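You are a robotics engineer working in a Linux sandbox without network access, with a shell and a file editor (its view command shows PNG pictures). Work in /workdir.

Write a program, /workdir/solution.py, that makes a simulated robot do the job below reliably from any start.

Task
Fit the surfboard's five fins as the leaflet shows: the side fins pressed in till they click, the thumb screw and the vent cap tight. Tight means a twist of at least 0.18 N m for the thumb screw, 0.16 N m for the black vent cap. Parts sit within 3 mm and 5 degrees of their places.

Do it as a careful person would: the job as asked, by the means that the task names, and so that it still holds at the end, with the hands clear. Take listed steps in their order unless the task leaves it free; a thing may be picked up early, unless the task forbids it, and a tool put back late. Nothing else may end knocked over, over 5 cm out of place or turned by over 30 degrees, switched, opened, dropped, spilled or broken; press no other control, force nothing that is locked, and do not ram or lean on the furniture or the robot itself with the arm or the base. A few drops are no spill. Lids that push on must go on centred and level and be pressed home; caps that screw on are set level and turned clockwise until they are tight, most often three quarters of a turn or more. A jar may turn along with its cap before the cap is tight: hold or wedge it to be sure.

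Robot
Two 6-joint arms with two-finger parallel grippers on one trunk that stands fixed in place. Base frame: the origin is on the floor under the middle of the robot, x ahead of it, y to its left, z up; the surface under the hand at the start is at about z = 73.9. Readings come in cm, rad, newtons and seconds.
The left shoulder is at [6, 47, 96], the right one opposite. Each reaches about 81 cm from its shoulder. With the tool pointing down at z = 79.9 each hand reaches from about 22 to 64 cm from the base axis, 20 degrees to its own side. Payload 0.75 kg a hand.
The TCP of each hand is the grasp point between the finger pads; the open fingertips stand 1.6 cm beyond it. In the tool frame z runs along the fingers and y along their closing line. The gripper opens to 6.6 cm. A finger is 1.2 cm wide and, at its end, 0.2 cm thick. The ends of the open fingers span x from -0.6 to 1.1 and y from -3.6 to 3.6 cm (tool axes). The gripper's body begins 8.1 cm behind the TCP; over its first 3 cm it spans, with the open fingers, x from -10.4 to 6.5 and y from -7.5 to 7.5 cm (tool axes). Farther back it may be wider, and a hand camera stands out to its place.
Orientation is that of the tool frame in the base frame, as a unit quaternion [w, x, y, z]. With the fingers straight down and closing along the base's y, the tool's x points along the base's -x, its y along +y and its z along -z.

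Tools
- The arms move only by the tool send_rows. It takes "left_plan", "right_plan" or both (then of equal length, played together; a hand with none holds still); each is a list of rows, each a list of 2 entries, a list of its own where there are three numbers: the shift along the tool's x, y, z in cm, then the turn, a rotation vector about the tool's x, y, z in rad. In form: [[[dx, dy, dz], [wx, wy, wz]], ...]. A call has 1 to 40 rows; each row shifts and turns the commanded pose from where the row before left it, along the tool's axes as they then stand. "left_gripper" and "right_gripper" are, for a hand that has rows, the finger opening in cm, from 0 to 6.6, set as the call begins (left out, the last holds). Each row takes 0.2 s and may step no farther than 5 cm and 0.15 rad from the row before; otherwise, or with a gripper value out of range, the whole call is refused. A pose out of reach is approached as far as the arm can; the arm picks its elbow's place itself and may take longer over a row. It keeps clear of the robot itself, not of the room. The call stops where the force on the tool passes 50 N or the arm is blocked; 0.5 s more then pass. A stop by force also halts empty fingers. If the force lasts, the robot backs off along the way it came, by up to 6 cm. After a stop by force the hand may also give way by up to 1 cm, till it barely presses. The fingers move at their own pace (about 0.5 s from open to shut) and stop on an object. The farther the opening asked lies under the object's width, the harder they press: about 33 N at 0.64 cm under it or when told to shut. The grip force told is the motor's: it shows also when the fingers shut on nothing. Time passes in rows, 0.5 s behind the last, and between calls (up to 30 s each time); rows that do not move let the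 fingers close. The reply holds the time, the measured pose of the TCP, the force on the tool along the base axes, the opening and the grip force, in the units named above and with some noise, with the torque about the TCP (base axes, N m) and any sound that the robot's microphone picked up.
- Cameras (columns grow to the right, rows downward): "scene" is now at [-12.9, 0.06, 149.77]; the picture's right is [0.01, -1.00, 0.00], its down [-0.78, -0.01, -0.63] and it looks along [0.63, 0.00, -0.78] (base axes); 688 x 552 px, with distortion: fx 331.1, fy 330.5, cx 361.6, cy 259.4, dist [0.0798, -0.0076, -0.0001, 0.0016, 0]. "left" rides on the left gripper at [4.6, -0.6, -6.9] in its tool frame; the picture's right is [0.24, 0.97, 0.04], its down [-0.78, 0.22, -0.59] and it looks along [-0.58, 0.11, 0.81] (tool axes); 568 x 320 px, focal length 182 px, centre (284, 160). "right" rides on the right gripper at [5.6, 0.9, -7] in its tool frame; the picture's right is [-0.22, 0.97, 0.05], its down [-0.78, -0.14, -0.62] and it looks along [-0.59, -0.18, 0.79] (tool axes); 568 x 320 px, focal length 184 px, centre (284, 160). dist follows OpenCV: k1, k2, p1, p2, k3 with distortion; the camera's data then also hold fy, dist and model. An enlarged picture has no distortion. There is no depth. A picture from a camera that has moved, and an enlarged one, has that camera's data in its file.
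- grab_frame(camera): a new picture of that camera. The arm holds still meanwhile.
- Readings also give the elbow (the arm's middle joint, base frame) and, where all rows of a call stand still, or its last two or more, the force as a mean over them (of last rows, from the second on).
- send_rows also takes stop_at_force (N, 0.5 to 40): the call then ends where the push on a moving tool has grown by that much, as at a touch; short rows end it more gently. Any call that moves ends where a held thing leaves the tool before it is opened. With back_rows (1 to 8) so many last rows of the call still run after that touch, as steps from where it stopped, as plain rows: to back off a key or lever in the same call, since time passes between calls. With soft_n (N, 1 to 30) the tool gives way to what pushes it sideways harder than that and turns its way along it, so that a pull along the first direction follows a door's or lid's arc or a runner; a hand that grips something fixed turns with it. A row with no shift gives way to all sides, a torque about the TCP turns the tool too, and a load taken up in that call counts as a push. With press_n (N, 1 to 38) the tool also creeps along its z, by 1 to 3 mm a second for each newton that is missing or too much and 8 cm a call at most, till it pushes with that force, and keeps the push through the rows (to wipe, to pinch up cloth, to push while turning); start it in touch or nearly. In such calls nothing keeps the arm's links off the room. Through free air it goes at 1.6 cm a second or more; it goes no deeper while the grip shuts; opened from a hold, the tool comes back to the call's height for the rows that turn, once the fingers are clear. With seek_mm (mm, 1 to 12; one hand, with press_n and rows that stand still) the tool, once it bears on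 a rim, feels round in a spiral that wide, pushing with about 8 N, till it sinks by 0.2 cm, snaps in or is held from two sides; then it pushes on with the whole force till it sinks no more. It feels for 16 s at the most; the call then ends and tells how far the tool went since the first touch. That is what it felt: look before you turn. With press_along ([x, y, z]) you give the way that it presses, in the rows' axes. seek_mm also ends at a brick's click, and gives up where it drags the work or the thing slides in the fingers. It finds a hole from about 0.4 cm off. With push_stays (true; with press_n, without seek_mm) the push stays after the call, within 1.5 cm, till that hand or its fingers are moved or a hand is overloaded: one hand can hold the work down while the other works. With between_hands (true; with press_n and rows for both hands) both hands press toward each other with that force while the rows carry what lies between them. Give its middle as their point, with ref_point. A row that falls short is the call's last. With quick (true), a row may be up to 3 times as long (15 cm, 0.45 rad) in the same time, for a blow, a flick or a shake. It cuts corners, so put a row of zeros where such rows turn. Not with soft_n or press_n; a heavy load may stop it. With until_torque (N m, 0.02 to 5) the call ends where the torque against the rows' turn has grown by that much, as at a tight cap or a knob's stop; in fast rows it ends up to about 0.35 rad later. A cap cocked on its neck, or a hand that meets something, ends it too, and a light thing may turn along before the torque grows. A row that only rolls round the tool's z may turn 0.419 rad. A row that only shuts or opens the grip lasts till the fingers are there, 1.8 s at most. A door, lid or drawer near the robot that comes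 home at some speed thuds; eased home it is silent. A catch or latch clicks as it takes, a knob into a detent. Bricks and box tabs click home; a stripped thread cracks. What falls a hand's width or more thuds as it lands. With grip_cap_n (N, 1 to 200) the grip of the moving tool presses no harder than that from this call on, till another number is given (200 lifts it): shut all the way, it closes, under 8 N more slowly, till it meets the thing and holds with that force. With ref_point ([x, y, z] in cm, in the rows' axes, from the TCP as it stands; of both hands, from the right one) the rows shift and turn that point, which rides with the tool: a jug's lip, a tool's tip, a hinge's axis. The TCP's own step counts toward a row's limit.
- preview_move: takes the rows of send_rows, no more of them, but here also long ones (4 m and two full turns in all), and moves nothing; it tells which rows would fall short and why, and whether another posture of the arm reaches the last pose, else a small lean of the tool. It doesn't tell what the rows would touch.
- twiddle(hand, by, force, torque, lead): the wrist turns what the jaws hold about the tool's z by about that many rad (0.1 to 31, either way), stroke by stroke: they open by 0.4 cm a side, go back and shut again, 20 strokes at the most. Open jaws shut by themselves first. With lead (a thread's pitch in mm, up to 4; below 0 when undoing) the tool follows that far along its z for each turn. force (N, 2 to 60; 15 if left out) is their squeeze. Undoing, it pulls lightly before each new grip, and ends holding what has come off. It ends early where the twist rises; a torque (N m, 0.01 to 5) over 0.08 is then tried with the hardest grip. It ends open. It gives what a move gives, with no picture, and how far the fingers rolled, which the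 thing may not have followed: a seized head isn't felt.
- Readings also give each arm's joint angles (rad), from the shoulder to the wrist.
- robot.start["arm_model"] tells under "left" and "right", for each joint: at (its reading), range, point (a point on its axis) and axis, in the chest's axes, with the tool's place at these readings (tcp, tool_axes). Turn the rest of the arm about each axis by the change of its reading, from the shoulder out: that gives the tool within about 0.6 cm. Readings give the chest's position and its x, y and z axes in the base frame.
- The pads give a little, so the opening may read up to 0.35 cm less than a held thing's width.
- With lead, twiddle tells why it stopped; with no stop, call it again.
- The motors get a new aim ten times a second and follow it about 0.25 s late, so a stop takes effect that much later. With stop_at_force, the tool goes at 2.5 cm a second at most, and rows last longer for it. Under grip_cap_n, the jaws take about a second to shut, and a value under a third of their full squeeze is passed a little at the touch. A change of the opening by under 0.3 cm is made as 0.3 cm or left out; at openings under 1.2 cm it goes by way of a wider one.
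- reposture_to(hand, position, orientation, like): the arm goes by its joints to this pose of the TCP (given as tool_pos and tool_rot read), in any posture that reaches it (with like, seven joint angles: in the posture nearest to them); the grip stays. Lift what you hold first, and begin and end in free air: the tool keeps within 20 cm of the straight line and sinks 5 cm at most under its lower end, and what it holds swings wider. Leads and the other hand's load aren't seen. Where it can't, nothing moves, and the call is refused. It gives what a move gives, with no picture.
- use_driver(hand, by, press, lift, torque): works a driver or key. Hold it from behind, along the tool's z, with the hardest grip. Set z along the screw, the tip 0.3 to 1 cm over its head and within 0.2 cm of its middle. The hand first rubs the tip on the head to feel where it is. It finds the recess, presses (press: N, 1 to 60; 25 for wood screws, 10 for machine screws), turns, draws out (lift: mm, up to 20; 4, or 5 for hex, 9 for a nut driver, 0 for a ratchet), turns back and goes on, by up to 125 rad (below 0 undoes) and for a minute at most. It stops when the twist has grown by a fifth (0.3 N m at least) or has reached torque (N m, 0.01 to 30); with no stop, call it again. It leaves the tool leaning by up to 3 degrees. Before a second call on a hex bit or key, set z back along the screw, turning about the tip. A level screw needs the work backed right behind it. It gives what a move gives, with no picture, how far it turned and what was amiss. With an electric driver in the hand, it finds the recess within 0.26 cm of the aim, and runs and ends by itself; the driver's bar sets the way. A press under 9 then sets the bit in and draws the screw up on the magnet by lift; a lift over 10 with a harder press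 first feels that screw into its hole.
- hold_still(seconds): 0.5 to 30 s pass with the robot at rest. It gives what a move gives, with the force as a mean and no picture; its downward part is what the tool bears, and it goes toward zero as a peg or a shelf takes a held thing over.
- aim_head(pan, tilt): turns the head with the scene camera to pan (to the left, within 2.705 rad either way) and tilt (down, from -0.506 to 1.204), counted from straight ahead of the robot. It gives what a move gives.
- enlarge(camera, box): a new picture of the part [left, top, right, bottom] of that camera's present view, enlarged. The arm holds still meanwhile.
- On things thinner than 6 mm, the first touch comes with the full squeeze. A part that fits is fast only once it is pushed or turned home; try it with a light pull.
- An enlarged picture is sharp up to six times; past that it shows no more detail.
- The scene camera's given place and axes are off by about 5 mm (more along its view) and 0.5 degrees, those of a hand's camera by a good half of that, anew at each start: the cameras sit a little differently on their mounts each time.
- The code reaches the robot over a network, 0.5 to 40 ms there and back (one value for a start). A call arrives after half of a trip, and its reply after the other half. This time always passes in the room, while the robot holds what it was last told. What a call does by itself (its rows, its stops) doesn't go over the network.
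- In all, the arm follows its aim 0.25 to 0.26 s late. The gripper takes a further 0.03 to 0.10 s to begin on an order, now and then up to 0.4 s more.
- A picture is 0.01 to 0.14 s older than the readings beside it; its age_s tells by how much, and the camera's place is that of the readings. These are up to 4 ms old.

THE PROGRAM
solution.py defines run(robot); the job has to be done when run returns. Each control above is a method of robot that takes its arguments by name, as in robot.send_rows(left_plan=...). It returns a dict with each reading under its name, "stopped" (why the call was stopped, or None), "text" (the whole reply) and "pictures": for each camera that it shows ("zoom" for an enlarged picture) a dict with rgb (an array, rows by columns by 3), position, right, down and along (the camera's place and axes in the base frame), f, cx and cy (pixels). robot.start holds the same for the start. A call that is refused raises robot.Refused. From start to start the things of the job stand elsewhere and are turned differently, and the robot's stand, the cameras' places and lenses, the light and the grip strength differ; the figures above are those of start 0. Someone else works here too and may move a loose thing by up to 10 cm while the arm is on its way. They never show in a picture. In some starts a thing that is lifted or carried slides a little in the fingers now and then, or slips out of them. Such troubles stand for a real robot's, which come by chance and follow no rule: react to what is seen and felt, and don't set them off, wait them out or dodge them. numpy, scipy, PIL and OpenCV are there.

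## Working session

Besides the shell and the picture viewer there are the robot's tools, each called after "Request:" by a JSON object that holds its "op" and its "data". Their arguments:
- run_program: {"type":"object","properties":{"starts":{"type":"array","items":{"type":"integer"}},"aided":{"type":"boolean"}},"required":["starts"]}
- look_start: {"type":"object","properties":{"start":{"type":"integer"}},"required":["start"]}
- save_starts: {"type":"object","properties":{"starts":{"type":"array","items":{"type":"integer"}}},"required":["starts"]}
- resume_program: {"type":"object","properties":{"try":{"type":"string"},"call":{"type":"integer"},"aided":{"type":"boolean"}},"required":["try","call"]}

Start 0 reads:
clock: 0.0
left_tool_pos: [31.92, 15.06, 100.99]
left_tool_rot: [-0.006, 0.001, 1.0, 0.005]
left_contact_force: [0.4, 0.0, -0.1]
left_ft_torque: [-0.01, -0.03, -0.04]
left_width: 6.59
left_finger_force: 0.0
left_joint angles: [0.888, 0.195, 0.0, 1.487, 0.003, 1.475, 0.887]
left_elbow: [13.4, 37.99, 124.3]
right_tool_pos: [33.38, -11.35, 103.8]
right_tool_rot: [-0.003, -0.003, 1.0, -0.007]
right_contact_force: [-0.5, -0.7, 0.7]
right_ft_torque: [0.0, -0.01, 0.03]
right_width: 6.59
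right_finger_force: 0.0
right_joint angles: [0.916, 0.326, 0.0, 1.203, -0.002, 1.628, 0.911]
right_elbow: [15.32, -34.91, 122.5]
chest position: [0.0, -0.0, 95.99]
chest axes: [[1.0, 0.0, 0.0], [0.0, 1.0, 0.0], [0.0, 0.0, 1.0]]
head pan, tilt: [0.007, 0.894]
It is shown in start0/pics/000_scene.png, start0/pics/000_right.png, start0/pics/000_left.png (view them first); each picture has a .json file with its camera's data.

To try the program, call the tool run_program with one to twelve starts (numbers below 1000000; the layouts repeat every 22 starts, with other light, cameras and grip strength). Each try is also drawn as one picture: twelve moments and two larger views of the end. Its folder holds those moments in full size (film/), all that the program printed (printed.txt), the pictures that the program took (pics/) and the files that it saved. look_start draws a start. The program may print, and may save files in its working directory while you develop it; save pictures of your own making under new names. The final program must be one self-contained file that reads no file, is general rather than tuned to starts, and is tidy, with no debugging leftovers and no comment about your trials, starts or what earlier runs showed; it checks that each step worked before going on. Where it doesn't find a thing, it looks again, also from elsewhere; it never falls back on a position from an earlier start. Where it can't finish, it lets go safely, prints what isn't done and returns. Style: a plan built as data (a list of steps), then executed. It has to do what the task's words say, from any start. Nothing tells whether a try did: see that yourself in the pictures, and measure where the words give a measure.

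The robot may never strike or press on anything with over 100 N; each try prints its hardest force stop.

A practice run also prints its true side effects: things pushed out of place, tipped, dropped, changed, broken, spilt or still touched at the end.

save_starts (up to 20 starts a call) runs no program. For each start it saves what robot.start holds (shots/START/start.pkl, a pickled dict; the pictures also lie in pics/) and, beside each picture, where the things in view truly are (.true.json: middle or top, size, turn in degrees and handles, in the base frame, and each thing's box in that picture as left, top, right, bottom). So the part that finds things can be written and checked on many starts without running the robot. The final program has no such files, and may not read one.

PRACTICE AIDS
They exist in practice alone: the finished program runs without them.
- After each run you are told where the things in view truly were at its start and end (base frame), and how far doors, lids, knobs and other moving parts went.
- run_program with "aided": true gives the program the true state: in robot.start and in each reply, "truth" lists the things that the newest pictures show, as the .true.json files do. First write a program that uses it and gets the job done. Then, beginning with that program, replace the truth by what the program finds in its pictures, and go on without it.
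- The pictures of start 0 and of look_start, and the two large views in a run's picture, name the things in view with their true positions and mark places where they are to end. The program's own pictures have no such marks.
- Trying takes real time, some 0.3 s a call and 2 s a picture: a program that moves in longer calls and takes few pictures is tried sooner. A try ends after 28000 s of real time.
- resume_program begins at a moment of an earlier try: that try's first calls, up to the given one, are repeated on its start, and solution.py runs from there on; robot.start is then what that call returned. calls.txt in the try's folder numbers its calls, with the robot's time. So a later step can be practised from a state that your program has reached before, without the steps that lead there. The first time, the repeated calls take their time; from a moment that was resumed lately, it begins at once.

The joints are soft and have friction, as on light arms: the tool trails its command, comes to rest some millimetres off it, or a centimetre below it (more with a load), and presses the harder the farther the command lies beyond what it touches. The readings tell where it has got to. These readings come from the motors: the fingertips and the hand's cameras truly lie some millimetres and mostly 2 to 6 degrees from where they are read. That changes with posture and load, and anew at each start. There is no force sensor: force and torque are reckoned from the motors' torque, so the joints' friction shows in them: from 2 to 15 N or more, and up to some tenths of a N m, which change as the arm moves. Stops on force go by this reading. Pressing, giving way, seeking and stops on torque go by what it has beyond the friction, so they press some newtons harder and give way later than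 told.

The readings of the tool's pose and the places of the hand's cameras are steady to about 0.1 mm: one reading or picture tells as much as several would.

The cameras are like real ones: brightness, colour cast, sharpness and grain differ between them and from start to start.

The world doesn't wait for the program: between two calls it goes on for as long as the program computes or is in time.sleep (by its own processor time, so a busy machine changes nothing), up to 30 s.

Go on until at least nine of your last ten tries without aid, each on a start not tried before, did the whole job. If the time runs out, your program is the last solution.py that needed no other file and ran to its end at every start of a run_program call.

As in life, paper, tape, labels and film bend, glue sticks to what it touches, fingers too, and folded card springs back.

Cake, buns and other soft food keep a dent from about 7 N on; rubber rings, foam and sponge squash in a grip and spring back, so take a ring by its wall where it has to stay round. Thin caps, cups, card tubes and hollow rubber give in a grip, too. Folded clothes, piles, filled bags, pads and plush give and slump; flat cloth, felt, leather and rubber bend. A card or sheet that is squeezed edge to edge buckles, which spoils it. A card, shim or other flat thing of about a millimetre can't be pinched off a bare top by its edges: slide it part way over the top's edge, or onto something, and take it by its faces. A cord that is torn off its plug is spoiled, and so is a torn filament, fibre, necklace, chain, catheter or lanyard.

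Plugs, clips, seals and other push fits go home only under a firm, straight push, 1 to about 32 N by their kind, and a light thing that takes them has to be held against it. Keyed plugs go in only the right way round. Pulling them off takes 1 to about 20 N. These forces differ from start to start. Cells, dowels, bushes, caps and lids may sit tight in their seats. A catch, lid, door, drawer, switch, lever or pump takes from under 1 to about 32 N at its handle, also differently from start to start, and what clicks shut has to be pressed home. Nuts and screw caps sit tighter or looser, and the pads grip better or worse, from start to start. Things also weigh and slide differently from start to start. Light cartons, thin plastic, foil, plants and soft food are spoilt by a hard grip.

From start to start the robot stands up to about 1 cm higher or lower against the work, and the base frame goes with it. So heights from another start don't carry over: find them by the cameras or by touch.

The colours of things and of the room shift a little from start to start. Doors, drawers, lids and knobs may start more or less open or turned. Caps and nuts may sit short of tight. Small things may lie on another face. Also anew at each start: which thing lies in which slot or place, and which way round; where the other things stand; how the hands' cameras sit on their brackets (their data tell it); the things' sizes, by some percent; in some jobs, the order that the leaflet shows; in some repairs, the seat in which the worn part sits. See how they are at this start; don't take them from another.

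```bash
cd /workdir; ls -laR . | head -60; cat start0/pics/*.json; nproc; free -g; python -V
```

```text
.:
total 16
drwxr-xr-x  4 agent agent 4096 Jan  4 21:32 .
drwxr-xr-x 22 root  root  4096 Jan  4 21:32 ..
drwxr-xr-x  2 agent agent 4096 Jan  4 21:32 pics
drwxr-xr-x  3 agent agent 4096 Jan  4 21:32 start0

./pics:
total 8
drwxr-xr-x 2 agent agent 4096 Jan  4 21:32 .
drwxr-xr-x 4 agent agent 4096 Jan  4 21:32 ..

./start0:
total 12
drwxr-xr-x 3 agent agent 4096 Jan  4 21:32 .
drwxr-xr-x 4 agent agent 4096 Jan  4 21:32 ..
drwxr-xr-x 2 agent agent 4096 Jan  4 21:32 pics

./start0/pics:
total 1120
drwxr-xr-x 2 agent agent   4096 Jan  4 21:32 .
drwxr-xr-x 3 agent agent   4096 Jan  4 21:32 ..
-rw-r--r-- 1 agent agent    195 Jan  1  1970 000_left.json
-rw-r--r-- 1 agent agent 295892 Jan  1  1970 000_left.png
-rw-r--r-- 1 agent agent    195 Jan  1  1970 000_right.json
-rw-r--r-- 1 agent agent 300529 Jan  1  1970 000_right.png
-rw-r--r-- 1 agent agent    270 Jan  1  1970 000_scene.json
-rw-r--r-- 1 agent agent 522530 Jan  1  1970 000_scene.png
{"position": [27.38, 14.41, 108.0], "right": [-0.2406, 0.9703, -0.025], "down": [0.7862, 0.2099, 0.5812], "along": [0.5692, 0.1202, -0.8134], "f": 182.1, "cx": 284.0, "cy": 160.0, "age_s": 0.088}{"position": [27.82, -10.26, 110.77], "right": [0.216, 0.974, -0.0688], "down": [0.7801, -0.1297, 0.612], "along": [0.5872, -0.1859, -0.7878], "f": 184.4, "cx": 284.0, "cy": 160.0, "age_s": 0.09}{"position": [-12.9, 0.06, 149.77], "right": [0.0073, -1.0, 0.0], "down": [-0.7798, -0.0057, -0.6261], "along": [0.626, 0.0046, -0.7798], "f": 331.1, "cx": 361.6, "cy": 259.4, "fy": 330.5, "dist": [0.0798, -0.0076, -0.0001, 0.0016, 0], "model": "radial", "age_s": 0.091}2
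               total        used        free      shared  buff/cache   available
Mem:               3           0           3           0           0           3
Swap:              0           0           0
Python 3.13.15
```

View /workdir/start0/pics/000_scene.png

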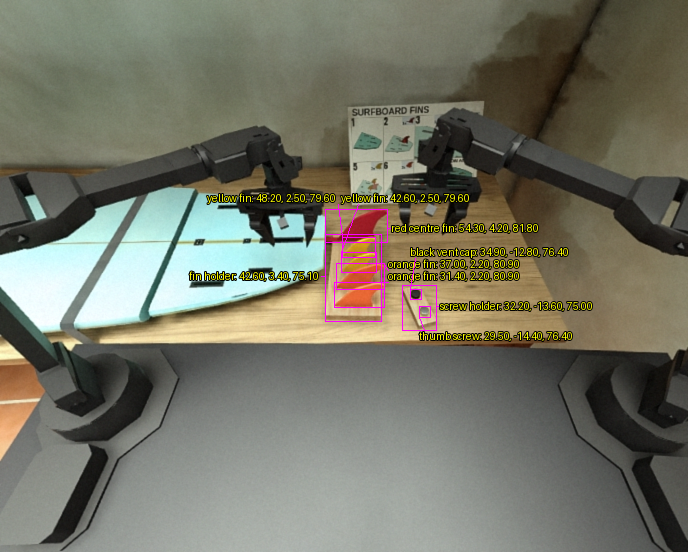

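View /workdir/start0/pics/000_right.png

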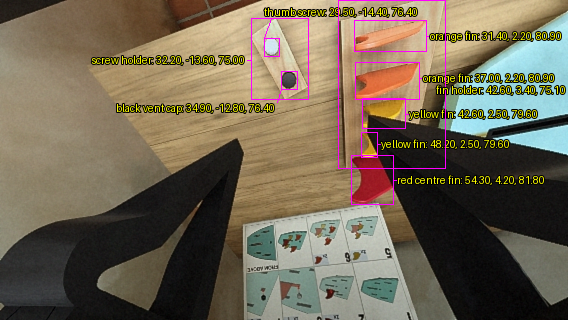

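View /workdir/start0/pics/000_left.png

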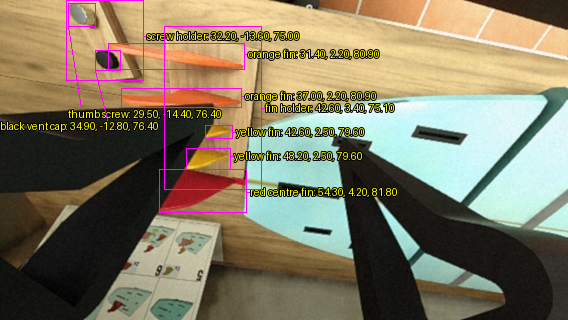

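Request:
{"op": "save_starts", "data": {"starts": [0,1,2,3,4,5,6,7,8,9,10]}}

```text
shots/0: start.pkl, pics/000_scene.true.json, pics/000_right.true.json, pics/000_left.true.json
shots/1: start.pkl, pics/000_scene.true.json, pics/000_right.true.json, pics/000_left.true.json
shots/2: start.pkl, pics/000_scene.true.json, pics/000_right.true.json, pics/000_left.true.json
shots/3: start.pkl, pics/000_scene.true.json, pics/000_right.true.json, pics/000_left.true.json
shots/4: start.pkl, pics/000_scene.true.json, pics/000_right.true.json, pics/000_left.true.json
shots/5: start.pkl, pics/000_scene.true.json, pics/000_right.true.json, pics/000_left.true.json
shots/6: start.pkl, pics/000_scene.true.json, pics/000_right.true.json, pics/000_left.true.json
shots/7: start.pkl, pics/000_scene.true.json, pics/000_right.true.json, pics/000_left.true.json
shots/8: start.pkl, pics/000_scene.true.json, pics/000_right.true.json, pics/000_left.true.json
shots/9: start.pkl, pics/000_scene.true.json, pics/000_right.true.json, pics/000_left.true.json
shots/10: start.pkl, pics/000_scene.true.json, pics/000_right.true.json, pics/000_left.true.json
```

Request:
{"op": "look_start", "data": {"start": 1}}

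```text
clock: 0.0
left_tool_pos: [32.71, 13.24, 104.29]
left_tool_rot: [-0.005, 0.002, 1.0, 0.006]
left_contact_force: [0.2, -0.6, -0.5]
left_ft_torque: [-0.05, -0.02, 0.0]
left_width: 6.6
left_finger_force: 0.0
left_joint angles: [0.901, 0.257, 0.0, 1.29, 0.0, 1.613, 0.897]
left_elbow: [14.29, 36.5, 123.5]
right_tool_pos: [26.85, -10.55, 106.73]
right_tool_rot: [-0.004, -0.002, 1.0, -0.007]
right_contact_force: [-0.8, -1.2, 0.3]
right_ft_torque: [-0.03, -0.03, -0.01]
right_width: 6.6
right_finger_force: 0.1
right_joint angles: [1.051, 0.223, 0.0, 1.255, 0.0, 1.681, 1.047]
right_elbow: [12.2, -36.2, 123.88]
chest position: [0.0, -0.0, 96.01]
chest axes: [[1.0, -0.0004, 0.0], [0.0004, 1.0, 0.0], [0.0, 0.0, 1.0]]
head pan, tilt: [-0.209, 0.878]
pictures: runs/002_start1/pics/000_scene.png, runs/002_start1/pics/000_right.png, runs/002_start1/pics/000_left.png
```

```bash
cd /workdir; ls -R shots/0; python -m json.tool shots/0/pics/000_scene.true.json | tr -d ' \n' | sed 's/{"name/\n{"name/g'; echo; python -c "
import pickle
s=pickle.load(open('shots/0/start.pkl','rb'))
for k,v in s.items():
    if k=='pictures':
        for c,p in v.items(): print(c,{a:(b if a!='rgb' else b.shape) for a,b in p.items()})
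    else: print(k,repr(v))
"; pip list 2>/dev/null
```

```text
shots/0:
pics
start.pkl

shots/0/pics:
000_left.json
000_left.png
000_left.true.json
000_right.json
000_right.png
000_right.true.json
000_scene.json
000_scene.png
000_scene.true.json
{"time_s":0.0,"things":[
{"name":"redcentrefin","centre":[54.3,4.2,81.8],"size":[19.0,1.7,14.0],"yaw":-90.0,"tilt":0,"foot_top_z":[74.9,88.8],"box":[325,209,387,242]},
{"name":"orangefin","centre":[31.4,2.2,80.9],"size":[12.6,0.6,11.7],"yaw":-90.0,"tilt":0,"foot_top_z":[75.0,86.7],"box":[334,282,384,307]},
{"name":"orangefin","centre":[37.0,2.2,80.9],"size":[12.6,0.6,11.7],"yaw":-90.0,"tilt":0,"foot_top_z":[75.0,86.7],"box":[336,263,384,289]},
{"name":"yellowfin","centre":[42.6,2.5,79.6],"size":[9.6,0.6,9.2],"yaw":-90.0,"tilt":0,"foot_top_z":[75.0,84.2],"box":[341,252,376,272]},
{"name":"yellowfin","centre":[48.2,2.5,79.6],"size":[9.6,0.6,9.2],"yaw":-90.0,"tilt":0,"foot_top_z":[75.0,84.2],"box":[342,237,375,257]},
{"name":"thumbscrew","centre":[29.5,-14.4,76.4],"size":[2.3,2.3,3.0],"yaw":-139.0,"tilt":0,"foot_top_z":[74.9,77.9],"box":[419,306,430,317]},
{"name":"blackventcap","centre":[34.9,-12.8,76.4],"size":[2.6,2.6,2.4],"yaw":54.0,"tilt":0,"foot_top_z":[75.1,77.6],"box":[410,289,421,299]},
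{"name":"screwholder","centre":[32.2,-13.6,75.0],"size":[4.7,11.2,2.2],"yaw":-73.0,"tilt":0,"foot_top_z":[73.9,76.2],"box":[402,285,436,330]},
{"name":"finholder","centre":[42.6,3.4,75.1],"size":[14.1,28.1,2.4],"yaw":-90.0,"tilt":0,"foot_top_z":[73.9,76.4],"box":[325,234,381,321]}]}
stopped None
text 'clock: 0.0\nleft_tool_pos: [31.92, 15.06, 100.99]\nleft_tool_rot: [-0.006, 0.001, 1.0, 0.005]\nleft_contact_force: [0.4, 0.0, -0.1]\nleft_ft_torque: [-0.01, -0.03, -0.04]\nleft_width: 6.59\nleft_finger_force: 0.0\nleft_joint angles: [0.888, 0.195, 0.0, 1.487, 0.003, 1.475, 0.887]\nleft_elbow: [13.4, 37.99, 124.3]\nright_tool_pos: [33.38, -11.35, 103.8]\nright_tool_rot: [-0.003, -0.003, 1.0, -0.007]\nright_contact_force: [-0.5, -0.7, 0.7]\nright_ft_torque: [0.0, -0.01, 0.03]\nright_width: 6.59\nright_finger_force: 0.0\nright_joint angles: [0.916, 0.326, 0.0, 1.203, -0.002, 1.628, 0.911]\nright_elbow: [15.32, -34.91, 122.5]\nchest position: [0.0, -0.0, 95.99]\nchest axes: [[1.0, 0.0, 0.0], [0.0, 1.0, 0.0], [0.0, 0.0, 1.0]]\nhead pan, tilt: [0.007, 0.894]'
clock 0.0
left_tool_pos [31.92, 15.06, 100.99]
left_tool_rot [-0.006, 0.001, 1.0, 0.005]
left_contact_force [0.4, 0.0, -0.1]
left_ft_torque [-0.01, -0.03, -0.04]
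left_width 6.59
left_finger_force 0.0
left_joint angles [0.888, 0.195, 0.0, 1.487, 0.003, 1.475, 0.887]
left_elbow [13.4, 37.99, 124.3]
right_tool_pos [33.38, -11.35, 103.8]
right_tool_rot [-0.003, -0.003, 1.0, -0.007]
right_contact_force [-0.5, -0.7, 0.7]
right_ft_torque [0.0, -0.01, 0.03]
right_width 6.59
right_finger_force 0.0
right_joint angles [0.916, 0.326, 0.0, 1.203, -0.002, 1.628, 0.911]
right_elbow [15.32, -34.91, 122.5]
chest position [0.0, -0.0, 95.99]
chest axes [[1.0, 0.0, 0.0], [0.0, 1.0, 0.0], [0.0, 0.0, 1.0]]
head pan, tilt [0.007, 0.894]
scene {'position': array([-1.2900e+01,  6.0000e-02,  1.4977e+02]), 'right': array([ 0.0073, -1.    ,  0.    ]), 'down': array([-0.7798, -0.0057, -0.6261]), 'along': array([ 0.626 ,  0.0046, -0.7798]), 'f': 331.1, 'cx': 361.6, 'cy': 259.4, 'fy': 330.5, 'dist': array([ 0.0798, -0.0076, -0.0001,  0.0016,  0.    ]), 'model': 'radial', 'age_s': 0.091, 'rgb': (552, 688, 3)}
right {'position': array([ 27.82, -10.26, 110.77]), 'right': array([ 0.216 ,  0.974 , -0.0688]), 'down': array([ 0.7801, -0.1297,  0.612 ]), 'along': array([ 0.5872, -0.1859, -0.7878]), 'f': 184.4, 'cx': 284.0, 'cy': 160.0, 'age_s': 0.09, 'rgb': (320, 568, 3)}
left {'position': array([ 27.38,  14.41, 108.  ]), 'right': array([-0.2406,  0.9703, -0.025 ]), 'down': array([0.7862, 0.2099, 0.5812]), 'along': array([ 0.5692,  0.1202, -0.8134]), 'f': 182.1, 'cx': 284.0, 'cy': 160.0, 'age_s': 0.088, 'rgb': (320, 568, 3)}
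arm_model {'left': {'at': [0.88837, 0.19495, 0.0, 1.48737, 0.00262, 1.4755, 0.88593], 'range': [[-3.05433, 3.05433], [-1.81514, 1.22173], [0.0, 0.0], [0.03491, 3.10669], [-3.05433, 3.05433], [-1.8326, 2.19911], [-3.05433, 3.05433]], 'point': [[6.0, 47.0, -4.81], [6.0, 47.0, 0.0], [6.0, 47.0, 0.0], [13.35, 37.95, 28.28], [25.89, 22.53, 26.05], [32.16, 14.82, 24.94], [32.03, 14.94, 14.46]], 'axis': [[0.0, 0.0, -1.0], [0.776, 0.6307, 0.0], [0.0, 0.0, 0.0], [0.776, 0.6307, 0.0], [-0.6268, 0.7712, 0.1114], [0.7758, 0.631, -0.0026], [0.0124, -0.011, 0.9999]], 'slides': [False, False, False, False, False, False, False], 'tcp': [31.92, 15.04, 4.96], 'tool_axes': [[-0.9999, 0.0012, 0.0116], [0.0013, 0.9999, 0.011], [-0.0116, 0.011, -0.9999]]}, 'right': {'at': [0.91682, 0.32655, 0.0, 1.20201, -0.00227, 1.62839, 0.91106], 'range': [[-3.05433, 3.05433], [-1.81514, 1.22173], [0.0, 0.0], [0.03491, 3.10669], [-3.05433, 3.05433], [-1.8326, 2.19911], [-3.05433, 3.05433]], 'point': [[6.0, -47.0, -4.8], [6.0, -47.0, 0.0], [6.0, -47.0, 0.0], [15.28, -34.89, 26.5], [27.44, -19.03, 27.35], [33.52, -11.1, 27.77], [33.44, -11.24, 17.3]], 'axis': [[0.0, 0.0, 1.0], [-0.7937, 0.6083, 0.0], [0.0, 0.0, 0.0], [-0.7937, 0.6083, 0.0], [0.6078, 0.793, 0.0422], [-0.7936, 0.6084, -0.0022], [-0.0076, -0.0135, -0.9999]], 'slides': [False, False, False, False, False, False, False], 'tcp': [33.37, -11.37, 7.8], 'tool_axes': [[-1.0, -0.0049, 0.0069], [-0.005, 0.9999, -0.0135], [-0.0068, -0.0135, -0.9999]]}}
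```

View /workdir/runs/002_start1/pics/000_scene.png

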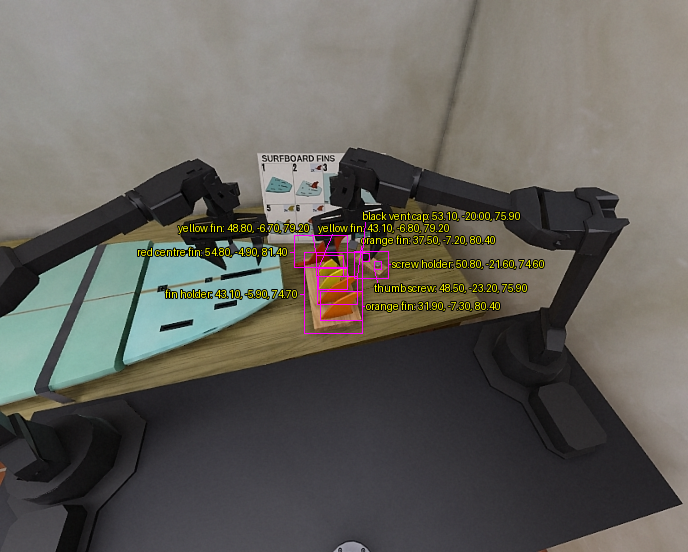

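Request:
{"op": "save_starts", "data": {"starts": [11,12,13,14,15,16,17,18,19,20,21]}}

```text
shots/11: start.pkl, pics/000_scene.true.json, pics/000_right.true.json, pics/000_left.true.json
shots/12: start.pkl, pics/000_scene.true.json, pics/000_right.true.json, pics/000_left.true.json
shots/13: start.pkl, pics/000_scene.true.json, pics/000_right.true.json, pics/000_left.true.json
shots/14: start.pkl, pics/000_scene.true.json, pics/000_right.true.json, pics/000_left.true.json
shots/15: start.pkl, pics/000_scene.true.json, pics/000_right.true.json, pics/000_left.true.json
shots/16: start.pkl, pics/000_scene.true.json, pics/000_right.true.json, pics/000_left.true.json
shots/17: start.pkl, pics/000_scene.true.json, pics/000_right.true.json, pics/000_left.true.json
shots/18: start.pkl, pics/000_scene.true.json, pics/000_right.true.json, pics/000_left.true.json
shots/19: start.pkl, pics/000_scene.true.json, pics/000_right.true.json, pics/000_left.true.json
shots/20: start.pkl, pics/000_scene.true.json, pics/000_right.true.json, pics/000_left.true.json
shots/21: start.pkl, pics/000_scene.true.json, pics/000_right.true.json, pics/000_left.true.json
```

```bash
cd /workdir; mkdir -p dev; cat > dev/overview.py <<'E'
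import json,pickle,numpy as np,cv2
ims=[]
for s in range(22):
    t=json.load(open(f'shots/{s}/pics/000_scene.true.json'))
    st=pickle.load(open(f'shots/{s}/start.pkl','rb'))
    print(s,st['head pan, tilt'],st['left_tool_pos'],st['right_tool_pos'])
    for th in t['things']:
        print('   ',th['name'],th['centre'],th['size'],th['yaw'],th['tilt'],th['foot_top_z'])
    im=st['pictures']['scene']['rgb'][60:420,:,::-1].copy()
    cv2.putText(im,str(s),(10,30),0,1,(0,0,255),2)
    ims.append(im)
ims+= [ims[0]*0]*2
for k in range(2):
    cv2.imwrite(f'pics/ov{k}.png',np.vstack([np.hstack(ims[k*12+i*3:k*12+i*3+3]) for i in range(4)]))
E
python dev/overview.py; python -c "import cv2,scipy,numpy;print(cv2.__version__,scipy.__version__,numpy.__version__)"; python -c "import matplotlib"; python -c "import mujoco"; which gcc
```

```text
0 [0.007, 0.894] [31.92, 15.06, 100.99] [33.38, -11.35, 103.8]
    red centre fin [54.3, 4.2, 81.8] [19.0, 1.7, 14.0] -90.0 0 [74.9, 88.8]
    orange fin [31.4, 2.2, 80.9] [12.6, 0.6, 11.7] -90.0 0 [75.0, 86.7]
    orange fin [37.0, 2.2, 80.9] [12.6, 0.6, 11.7] -90.0 0 [75.0, 86.7]
    yellow fin [42.6, 2.5, 79.6] [9.6, 0.6, 9.2] -90.0 0 [75.0, 84.2]
    yellow fin [48.2, 2.5, 79.6] [9.6, 0.6, 9.2] -90.0 0 [75.0, 84.2]
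    thumb screw [29.5, -14.4, 76.4] [2.3, 2.3, 3.0] -139.0 0 [74.9, 77.9]
    black vent cap [34.9, -12.8, 76.4] [2.6, 2.6, 2.4] 54.0 0 [75.1, 77.6]
    screw holder [32.2, -13.6, 75.0] [4.7, 11.2, 2.2] -73.0 0 [73.9, 76.2]
    fin holder [42.6, 3.4, 75.1] [14.1, 28.1, 2.4] -90.0 0 [73.9, 76.4]
1 [-0.209, 0.878] [32.71, 13.24, 104.29] [26.85, -10.55, 106.73]
    red centre fin [54.8, -4.9, 81.4] [19.1, 1.7, 14.0] -89.0 0 [74.4, 88.4]
    orange fin [31.9, -7.3, 80.4] [12.6, 0.6, 11.7] -89.0 0 [74.6, 86.3]
    orange fin [37.5, -7.2, 80.4] [12.6, 0.6, 11.7] -89.0 0 [74.6, 86.3]
    yellow fin [43.1, -6.8, 79.2] [9.6, 0.6, 9.2] -89.0 0 [74.6, 83.8]
    yellow fin [48.8, -6.7, 79.2] [9.6, 0.6, 9.2] -89.0 0 [74.6, 83.8]
    thumb screw [48.5, -23.2, 75.9] [2.3, 2.3, 3.0] -1.0 0 [74.4, 77.4]
    black vent cap [53.1, -20.0, 75.9] [2.6, 2.6, 2.4] 69.0 0 [74.7, 77.1]
    fin holder [43.1, -5.9, 74.7] [14.1, 28.2, 2.4] -89.0 0 [73.4, 75.9]
    screw holder [50.8, -21.6, 74.6] [4.7, 11.3, 2.3] -55.0 0 [73.4, 75.7]
2 [0.093, 0.864] [32.65, 13.4, 98.82] [31.94, -14.88, 101.33]
    red centre fin [60.5, -6.5, 82.2] [19.2, 1.7, 14.1] -86.0 0 [75.2, 89.3]
    orange fin [37.5, -10.0, 81.2] [12.7, 0.6, 11.8] -86.0 0 [75.4, 87.1]
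    orange fin [43.2, -9.7, 81.2] [12.7, 0.6, 11.8] -86.0 0 [75.4, 87.1]
    yellow fin [48.8, -9.0, 80.0] [9.7, 0.6, 9.3] -87.0 0 [75.4, 84.6]
    yellow fin [54.5, -8.6, 80.0] [9.7, 0.6, 9.3] -86.0 0 [75.4, 84.6]
    thumb screw [37.4, -24.3, 76.7] [2.4, 2.4, 3.0] -58.0 0 [75.2, 78.2]
    black vent cap [42.7, -26.5, 76.7] [2.7, 2.7, 2.5] -79.0 0 [75.4, 77.9]
    screw holder [40.1, -25.4, 75.4] [4.7, 11.4, 2.3] -113.0 0 [74.2, 76.5]
    fin holder [48.7, -8.1, 75.5] [14.2, 28.4, 2.5] -86.0 0 [74.2, 76.7]
3 [0.007, 0.866] [33.71, 10.42, 104.65] [31.25, -16.31, 108.6]
    red centre fin [59.4, -8.5, 82.2] [20.5, 1.8, 15.0] -94.0 0 [74.7, 89.8]
    orange fin [34.5, -8.8, 81.2] [13.6, 0.7, 12.6] -94.0 0 [74.9, 87.5]
    orange fin [40.6, -9.2, 81.2] [13.6, 0.7, 12.6] -94.0 0 [74.9, 87.5]
    yellow fin [46.6, -9.4, 79.8] [10.3, 0.7, 9.9] -94.0 0 [74.9, 84.8]
    yellow fin [52.7, -9.8, 79.8] [10.3, 0.7, 9.9] -94.0 0 [74.9, 84.8]
    thumb screw [32.6, -23.1, 76.3] [2.5, 2.5, 3.2] -63.0 0 [74.7, 77.9]
    black vent cap [38.5, -24.4, 76.3] [2.8, 2.8, 2.6] -124.0 0 [75.0, 77.6]
    screw holder [35.6, -23.7, 74.9] [5.0, 12.1, 2.4] -102.0 0 [73.7, 76.1]
    fin holder [46.7, -8.4, 75.0] [15.1, 30.3, 2.6] -94.0 0 [73.7, 76.3]
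4 [0.075, 0.846] [33.19, 11.91, 104.22] [26.01, -12.52, 108.55]
    red centre fin [59.9, -1.1, 81.7] [20.7, 1.8, 15.2] -70.0 0 [74.1, 89.3]
    orange fin [37.1, -11.6, 80.7] [13.7, 0.7, 12.7] -70.0 0 [74.3, 87.0]
    orange fin [42.9, -9.5, 80.7] [13.7, 0.7, 12.7] -70.0 0 [74.3, 87.0]
    yellow fin [48.5, -7.2, 79.3] [10.4, 0.7, 10.0] -70.0 0 [74.3, 84.3]
    yellow fin [54.3, -5.1, 79.3] [10.4, 0.7, 10.0] -70.0 0 [74.3, 84.3]
    thumb screw [42.1, -28.6, 75.7] [2.5, 2.5, 3.3] -75.0 0 [74.1, 77.4]
    black vent cap [48.1, -29.6, 75.7] [2.9, 2.9, 2.6] 87.0 0 [74.4, 77.1]
    fin holder [48.2, -6.2, 74.4] [15.3, 30.5, 2.6] -70.0 0 [73.1, 75.7]
    screw holder [45.1, -29.1, 74.3] [5.1, 12.2, 2.4] -100.0 0 [73.1, 75.5]
5 [0.08, 0.929] [32.59, 13.57, 106.06] [32.3, -14.16, 101.06]
    red centre fin [61.9, -7.4, 81.6] [19.6, 1.7, 14.4] -106.0 0 [74.4, 88.8]
    orange fin [38.6, -2.9, 80.6] [12.9, 0.6, 12.0] -107.0 0 [74.6, 86.6]
    orange fin [44.2, -4.5, 80.6] [12.9, 0.6, 12.0] -106.0 0 [74.6, 86.6]
    yellow fin [49.8, -5.8, 79.3] [9.8, 0.6, 9.4] -106.0 0 [74.6, 84.0]
    yellow fin [55.3, -7.4, 79.3] [9.8, 0.6, 9.4] -106.0 0 [74.6, 84.0]
    thumb screw [36.0, -23.2, 75.9] [2.4, 2.4, 3.1] 149.0 0 [74.4, 77.5]
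    black vent cap [41.5, -25.2, 75.9] [2.7, 2.7, 2.5] -148.0 0 [74.7, 77.2]
    screw holder [38.8, -24.2, 74.6] [4.8, 11.6, 2.3] -110.0 0 [73.4, 75.7]
    fin holder [50.1, -4.9, 74.7] [14.5, 28.9, 2.5] -106.0 0 [73.4, 75.9]
6 [0.197, 0.74] [28.12, 6.4, 105.49] [29.88, -18.91, 109.8]
    red centre fin [61.5, -5.2, 83.9] [21.5, 1.9, 15.8] -88.0 0 [76.0, 91.8]
    orange fin [35.7, -8.4, 82.8] [14.2, 0.7, 13.2] -88.0 0 [76.2, 89.4]
    orange fin [42.1, -8.2, 82.8] [14.2, 0.7, 13.2] -88.0 0 [76.2, 89.4]
    yellow fin [48.4, -7.6, 81.4] [10.8, 0.7, 10.3] -88.0 0 [76.2, 86.6]
    yellow fin [54.7, -7.4, 81.4] [10.8, 0.7, 10.3] -88.0 0 [76.2, 86.6]
    thumb screw [54.7, -26.0, 77.7] [2.6, 2.6, 3.4] -73.0 0 [76.0, 79.4]
    black vent cap [60.6, -28.3, 77.7] [3.0, 3.0, 2.7] -154.0 0 [76.4, 79.1]
    fin holder [48.4, -6.6, 76.4] [15.8, 31.7, 2.7] -88.0 0 [75.0, 77.7]
    screw holder [57.6, -27.1, 76.2] [5.3, 12.7, 2.5] -111.0 0 [75.0, 77.5]
7 [0.14, 0.709] [27.06, 10.16, 106.48] [35.08, -22.62, 105.07]
    red centre fin [60.4, -10.7, 82.7] [20.3, 1.8, 14.9] -106.0 0 [75.2, 90.1]
    orange fin [36.2, -6.1, 81.6] [13.4, 0.6, 12.4] -106.0 0 [75.4, 87.9]
    orange fin [42.0, -7.7, 81.6] [13.4, 0.6, 12.4] -106.0 0 [75.4, 87.9]
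    yellow fin [47.8, -9.0, 80.3] [10.2, 0.6, 9.8] -106.0 0 [75.4, 85.2]
    yellow fin [53.6, -10.7, 80.3] [10.2, 0.6, 9.8] -106.0 0 [75.4, 85.2]
    thumb screw [47.2, -23.7, 76.8] [2.5, 2.5, 3.2] 169.0 0 [75.2, 78.4]
    black vent cap [53.1, -24.8, 76.8] [2.8, 2.8, 2.6] 167.0 0 [75.5, 78.1]
    screw holder [50.2, -24.3, 75.4] [5.0, 12.0, 2.4] -101.0 0 [74.2, 76.6]
    fin holder [48.1, -8.1, 75.5] [15.0, 30.0, 2.6] -106.0 0 [74.2, 76.8]
8 [0.044, 0.799] [28.33, 5.49, 106.89] [37.65, -27.72, 104.95]
    red centre fin [58.3, -10.2, 82.6] [20.9, 1.9, 15.4] -103.0 0 [74.9, 90.2]
    orange fin [33.2, -6.8, 81.5] [13.8, 0.7, 12.8] -103.0 0 [75.1, 87.9]
    orange fin [39.2, -8.1, 81.5] [13.8, 0.7, 12.8] -103.0 0 [75.1, 87.9]
    yellow fin [45.3, -9.2, 80.1] [10.5, 0.7, 10.1] -103.0 0 [75.1, 85.2]
    yellow fin [51.3, -10.6, 80.1] [10.5, 0.7, 10.1] -103.0 0 [75.1, 85.2]
    thumb screw [39.7, -25.3, 76.5] [2.6, 2.6, 3.3] -10.0 0 [74.9, 78.2]
    black vent cap [45.2, -28.3, 76.5] [2.9, 2.9, 2.7] -110.0 0 [75.2, 77.9]
    screw holder [42.5, -26.8, 75.1] [5.2, 12.4, 2.5] -119.0 0 [73.8, 76.3]
    fin holder [45.5, -8.2, 75.2] [15.5, 30.9, 2.7] -103.0 0 [73.8, 76.5]
    leaflet [74.0, -16.6, 87.8] [44.2, 20.3, 27.9] -95.0 0 [73.8, 101.8]
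9 [0.199, 0.81] [33.25, 11.71, 98.59] [33.55, -10.64, 102.03]
    red centre fin [55.2, -2.9, 82.1] [20.1, 1.8, 14.7] -111.0 0 [74.8, 89.5]
    orange fin [31.8, 3.9, 81.1] [13.3, 0.6, 12.3] -111.0 0 [75.0, 87.3]
    orange fin [37.4, 1.7, 81.1] [13.3, 0.6, 12.3] -111.0 0 [75.0, 87.3]
    yellow fin [43.0, -0.1, 79.8] [10.1, 0.6, 9.7] -111.0 0 [75.0, 84.6]
    yellow fin [48.5, -2.3, 79.8] [10.1, 0.6, 9.7] -111.0 0 [75.0, 84.6]
    thumb screw [51.8, -26.5, 76.4] [2.5, 2.5, 3.2] 115.0 0 [74.8, 77.9]
    black vent cap [56.6, -23.0, 76.4] [2.8, 2.8, 2.6] 94.0 0 [75.1, 77.6]
    fin holder [43.4, 0.8, 75.1] [14.8, 29.7, 2.6] -111.0 0 [73.8, 76.4]
    screw holder [54.2, -24.8, 75.0] [4.9, 11.9, 2.4] -53.0 0 [73.8, 76.2]
10 [0.077, 0.745] [33.62, 10.64, 104.29] [36.38, -20.48, 104.09]
    red centre fin [60.9, -4.4, 82.4] [21.1, 1.9, 15.5] -86.0 0 [74.7, 90.1]
    orange fin [35.7, -8.2, 81.3] [13.9, 0.7, 12.9] -86.0 0 [74.9, 87.8]
    orange fin [41.9, -7.8, 81.3] [13.9, 0.7, 12.9] -86.0 0 [74.9, 87.8]
    yellow fin [48.1, -7.1, 79.9] [10.6, 0.7, 10.2] -86.0 0 [74.9, 85.0]
    yellow fin [54.3, -6.7, 79.9] [10.6, 0.7, 10.2] -86.0 0 [74.9, 85.0]
    thumb screw [45.0, -27.1, 76.3] [2.6, 2.6, 3.3] 153.0 0 [74.7, 78.0]
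    black vent cap [50.5, -30.0, 76.3] [2.9, 2.9, 2.7] 155.0 0 [75.0, 77.7]
    screw holder [47.8, -28.5, 74.9] [5.2, 12.4, 2.5] -119.0 0 [73.6, 76.1]
    fin holder [48.0, -6.0, 75.0] [15.6, 31.1, 2.7] -86.0 0 [73.6, 76.3]
11 [-0.037, 0.857] [37.41, 18.42, 98.16] [31.81, -15.28, 103.68]
    red centre fin [57.5, -1.8, 81.7] [19.7, 1.7, 14.5] -84.0 0 [74.4, 88.9]
    orange fin [34.1, -6.3, 80.7] [13.1, 0.6, 12.1] -84.0 0 [74.6, 86.7]
    orange fin [39.9, -5.7, 80.7] [13.1, 0.6, 12.1] -84.0 0 [74.6, 86.7]
    yellow fin [45.6, -4.8, 79.4] [9.9, 0.6, 9.5] -82.0 0 [74.6, 84.1]
    yellow fin [51.4, -4.2, 79.4] [9.9, 0.6, 9.5] -84.0 0 [74.6, 84.1]
    thumb screw [50.2, -23.9, 76.0] [2.4, 2.4, 3.1] 44.0 0 [74.4, 77.5]
    black vent cap [56.0, -23.6, 76.0] [2.7, 2.7, 2.5] 67.0 0 [74.7, 77.2]
    fin holder [45.5, -3.9, 74.7] [14.6, 29.2, 2.5] -84.0 0 [73.4, 76.0]
    screw holder [53.1, -23.8, 74.6] [4.9, 11.7, 2.3] -86.0 0 [73.4, 75.8]
12 [0.3, 0.752] [37.92, 17.28, 99.76] [33.56, -10.62, 97.72]
    red centre fin [52.4, -1.6, 81.1] [19.3, 1.7, 14.2] -85.0 0 [74.0, 88.2]
    orange fin [29.3, -5.5, 80.1] [12.8, 0.6, 11.8] -85.0 0 [74.2, 86.1]
    orange fin [35.0, -5.1, 80.1] [12.8, 0.6, 11.8] -85.0 0 [74.2, 86.1]
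    yellow fin [40.7, -4.3, 78.9] [9.7, 0.6, 9.3] -85.0 0 [74.2, 83.5]
    yellow fin [46.3, -3.9, 78.9] [9.7, 0.6, 9.3] -85.0 0 [74.2, 83.5]
    thumb screw [45.7, -16.1, 75.6] [2.4, 2.4, 3.0] 103.0 0 [74.0, 77.1]
    black vent cap [51.3, -17.2, 75.6] [2.7, 2.7, 2.5] 171.0 0 [74.3, 76.8]
    fin holder [40.6, -3.4, 74.3] [14.3, 28.5, 2.5] -85.0 0 [73.1, 75.6]
    screw holder [48.5, -16.6, 74.2] [4.8, 11.4, 2.3] -101.0 0 [73.1, 75.4]
13 [-0.063, 0.941] [34.35, 7.81, 101.57] [35.18, -22.44, 101.7]
    red centre fin [62.0, -7.9, 81.2] [18.9, 1.7, 13.9] -90.0 0 [74.2, 88.1]
    orange fin [39.2, -10.1, 80.2] [12.5, 0.6, 11.6] -90.0 0 [74.4, 86.0]
    orange fin [44.8, -10.1, 80.2] [12.5, 0.6, 11.6] -90.0 0 [74.4, 86.0]
    yellow fin [50.4, -9.7, 79.0] [9.5, 0.6, 9.1] -90.0 0 [74.4, 83.5]
    yellow fin [56.0, -9.7, 79.0] [9.5, 0.6, 9.1] -90.0 0 [74.4, 83.5]
    thumb screw [46.3, -24.4, 75.7] [2.3, 2.3, 3.0] -52.0 0 [74.2, 77.2]
    black vent cap [51.6, -22.7, 75.7] [2.6, 2.6, 2.4] -126.0 0 [74.5, 76.9]
    screw holder [48.9, -23.5, 74.4] [4.7, 11.2, 2.2] -73.0 0 [73.3, 75.5]
    fin holder [50.4, -8.8, 74.5] [14.0, 27.9, 2.4] -90.0 0 [73.3, 75.7]
14 [0.014, 0.923] [33.66, 10.34, 99.65] [30.4, -17.98, 109.66]
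    red centre fin [57.8, 0.0, 83.2] [19.8, 1.8, 14.5] -74.0 0 [75.9, 90.5]
    orange fin [35.5, -8.6, 82.2] [13.1, 0.6, 12.1] -74.0 0 [76.1, 88.2]
    orange fin [41.1, -7.0, 82.2] [13.1, 0.6, 12.1] -74.0 0 [76.1, 88.2]
    yellow fin [46.6, -5.1, 80.9] [9.9, 0.6, 9.5] -74.0 0 [76.1, 85.7]
    yellow fin [52.3, -3.5, 80.9] [9.9, 0.6, 9.5] -74.0 0 [76.1, 85.7]
    thumb screw [42.4, -24.3, 77.5] [2.4, 2.4, 3.1] 21.0 0 [75.9, 79.0]
    black vent cap [48.1, -25.7, 77.5] [2.7, 2.7, 2.5] -1.0 0 [76.2, 78.8]
    fin holder [46.4, -4.2, 76.2] [14.6, 29.2, 2.5] -74.0 0 [74.9, 77.5]
    screw holder [45.3, -25.0, 76.1] [4.9, 11.7, 2.3] -104.0 0 [74.9, 77.3]
15 [-0.195, 0.881] [32.91, 12.78, 104.45] [32.23, -14.36, 102.59]
    red centre fin [62.3, -9.8, 82.3] [19.7, 1.7, 14.5] -102.0 0 [75.1, 89.5]
    orange fin [38.6, -6.8, 81.3] [13.0, 0.6, 12.1] -102.0 0 [75.3, 87.3]
    orange fin [44.3, -8.0, 81.3] [13.0, 0.6, 12.1] -102.0 0 [75.3, 87.3]
    yellow fin [50.1, -9.0, 80.0] [9.9, 0.6, 9.5] -102.0 0 [75.3, 84.8]
    yellow fin [55.7, -10.2, 80.0] [9.9, 0.6, 9.5] -102.0 0 [75.3, 84.8]
    thumb screw [43.0, -26.0, 76.6] [2.4, 2.4, 3.1] 43.0 0 [75.1, 78.2]
    black vent cap [48.3, -23.8, 76.6] [2.7, 2.7, 2.5] -30.0 0 [75.4, 77.9]
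    screw holder [45.7, -24.9, 75.3] [4.8, 11.6, 2.3] -68.0 0 [74.1, 76.4]
    fin holder [50.3, -8.0, 75.4] [14.5, 29.1, 2.5] -102.0 0 [74.1, 76.6]
16 [0.014, 0.906] [34.3, 7.99, 103.36] [31.14, -16.52, 104.87]
    red centre fin [55.9, -2.7, 82.8] [19.5, 1.7, 14.3] -89.0 0 [75.7, 90.0]
    orange fin [32.5, -5.3, 81.8] [12.9, 0.6, 11.9] -89.0 0 [75.9, 87.8]
    orange fin [38.2, -5.1, 81.8] [12.9, 0.6, 11.9] -89.0 0 [75.9, 87.8]
    yellow fin [44.0, -4.7, 80.5] [9.8, 0.6, 9.4] -89.0 0 [75.9, 85.2]
    yellow fin [49.7, -4.6, 80.5] [9.8, 0.6, 9.4] -89.0 0 [75.9, 85.2]
    thumb screw [32.6, -27.1, 77.2] [2.4, 2.4, 3.1] -162.0 0 [75.7, 78.7]
    black vent cap [38.0, -29.2, 77.2] [2.7, 2.7, 2.5] 168.0 0 [76.0, 78.4]
    screw holder [35.3, -28.2, 75.9] [4.8, 11.5, 2.3] -111.0 0 [74.7, 77.0]
    fin holder [44.0, -3.8, 76.0] [14.4, 28.8, 2.5] -89.0 0 [74.7, 77.2]
17 [0.037, 0.997] [31.79, 15.33, 103.23] [31.49, -15.94, 103.45]
    red centre fin [54.7, -1.8, 83.1] [19.8, 1.8, 14.5] -84.0 0 [75.8, 90.3]
    orange fin [31.2, -6.4, 82.1] [13.1, 0.6, 12.1] -84.0 0 [76.0, 88.1]
    orange fin [37.0, -5.8, 82.1] [13.1, 0.6, 12.1] -84.0 0 [76.0, 88.1]
    yellow fin [42.8, -4.9, 80.8] [9.9, 0.6, 9.5] -84.0 0 [76.0, 85.5]
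    yellow fin [48.6, -4.2, 80.8] [9.9, 0.6, 9.5] -84.0 0 [76.0, 85.5]
    thumb screw [45.0, -22.9, 77.4] [2.4, 2.4, 3.1] -148.0 0 [75.8, 78.9]
    black vent cap [50.8, -21.8, 77.4] [2.7, 2.7, 2.5] 152.0 0 [76.1, 78.6]
    fin holder [42.7, -3.9, 76.1] [14.6, 29.3, 2.5] -84.0 0 [74.8, 77.4]
    screw holder [47.9, -22.4, 76.0] [4.9, 11.7, 2.3] -80.0 0 [74.8, 77.2]
    leaflet [71.5, -13.6, 88.6] [43.7, 20.0, 27.6] -96.0 0 [74.8, 102.4]
18 [0.23, 0.953] [30.87, 17.25, 106.0] [25.97, -12.7, 109.41]
    red centre fin [57.8, 0.1, 82.5] [21.6, 1.9, 15.9] -84.0 0 [74.6, 90.5]
    orange fin [32.1, -5.1, 81.4] [14.3, 0.7, 13.3] -84.0 0 [74.8, 88.0]
    orange fin [38.4, -4.4, 81.4] [14.3, 0.7, 13.3] -84.0 0 [74.8, 88.0]
    yellow fin [44.8, -3.4, 80.0] [10.9, 0.7, 10.4] -84.0 0 [74.8, 85.2]
    yellow fin [51.1, -2.6, 80.0] [10.9, 0.7, 10.4] -84.0 0 [74.8, 85.2]
    thumb screw [34.8, -21.0, 76.3] [2.7, 2.7, 3.4] 161.0 0 [74.6, 78.0]
    black vent cap [40.3, -17.7, 76.3] [3.0, 3.0, 2.8] 62.0 0 [74.9, 77.7]
    screw holder [37.5, -19.4, 74.8] [5.3, 12.8, 2.6] -59.0 0 [73.5, 76.1]
    fin holder [44.6, -2.3, 74.9] [16.0, 32.0, 2.8] -84.0 0 [73.5, 76.3]
19 [-0.134, 0.742] [33.42, 11.16, 102.59] [31.84, -15.1, 103.8]
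    red centre fin [60.4, -6.2, 83.1] [19.9, 1.8, 14.6] -90.0 0 [75.8, 90.4]
    orange fin [36.3, -8.3, 82.1] [13.2, 0.6, 12.2] -90.0 0 [76.0, 88.2]
    orange fin [42.2, -8.3, 82.1] [13.2, 0.6, 12.2] -90.0 0 [76.0, 88.2]
    yellow fin [48.1, -8.0, 80.8] [10.0, 0.6, 9.6] -90.0 0 [76.0, 85.6]
    yellow fin [54.0, -8.0, 80.8] [10.0, 0.6, 9.6] -90.0 0 [76.0, 85.6]
    thumb screw [39.7, -20.4, 77.4] [2.5, 2.5, 3.1] 160.0 0 [75.8, 78.9]
    black vent cap [45.1, -22.9, 77.4] [2.7, 2.7, 2.6] 56.0 0 [76.1, 78.6]
    screw holder [42.4, -21.6, 76.0] [4.9, 11.8, 2.4] -115.0 0 [74.8, 77.2]
    fin holder [48.1, -7.0, 76.1] [14.7, 29.4, 2.6] -90.0 0 [74.8, 77.4]
20 [-0.262, 0.867] [33.51, 11.04, 101.99] [35.28, -22.29, 106.6]
    red centre fin [62.7, -15.9, 80.9] [18.8, 1.7, 13.8] -122.0 0 [74.0, 87.8]
    orange fin [42.5, -5.5, 79.9] [12.4, 0.6, 11.5] -122.0 0 [74.2, 85.7]
    orange fin [47.2, -8.5, 79.9] [12.4, 0.6, 11.5] -122.0 0 [74.2, 85.7]
    yellow fin [52.0, -11.2, 78.7] [9.4, 0.6, 9.0] -122.0 0 [74.2, 83.2]
    yellow fin [56.7, -14.1, 78.7] [9.4, 0.6, 9.0] -122.0 0 [74.2, 83.2]
    thumb screw [38.4, -30.2, 75.5] [2.3, 2.3, 3.0] -175.0 0 [74.0, 77.0]
    black vent cap [43.8, -29.3, 75.5] [2.6, 2.6, 2.4] 166.0 0 [74.3, 76.7]
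    screw holder [41.1, -29.7, 74.2] [4.6, 11.1, 2.2] -81.0 0 [73.1, 75.3]
    fin holder [52.5, -10.4, 74.3] [13.8, 27.7, 2.4] -122.0 0 [73.1, 75.5]
21 [0.23, 0.979] [39.79, 21.87, 101.53] [33.78, -9.92, 100.64]
    red centre fin [52.9, 3.7, 82.0] [19.4, 1.7, 14.3] -93.0 0 [74.8, 89.1]
    orange fin [29.4, 2.7, 81.0] [12.8, 0.6, 11.9] -93.0 0 [75.0, 86.9]
    orange fin [35.1, 2.4, 81.0] [12.8, 0.6, 11.9] -93.0 0 [75.0, 86.9]
    yellow fin [40.8, 2.5, 79.7] [9.8, 0.6, 9.4] -93.0 0 [75.0, 84.4]
    yellow fin [46.6, 2.2, 79.7] [9.8, 0.6, 9.4] -93.0 0 [75.0, 84.4]
    thumb screw [49.8, -14.0, 76.4] [2.4, 2.4, 3.1] -127.0 0 [74.8, 77.9]
    black vent cap [54.4, -17.5, 76.4] [2.7, 2.7, 2.5] -89.0 0 [75.1, 77.6]
    fin holder [40.9, 3.4, 75.1] [14.4, 28.7, 2.5] -93.0 0 [73.9, 76.4]
    screw holder [52.1, -15.8, 75.0] [4.8, 11.5, 2.3] -127.0 0 [73.9, 76.2]
4.12.0 1.16.1 2.3.5Traceback (most recent call last):
  File "<string>", line 1, in <module>
    import matplotlib
ModuleNotFoundError: No module named 'matplotlib'
which: no gcc in (/usr/local/sbin:/usr/local/bin:/usr/sbin:/usr/bin:/sbin:/bin)
```

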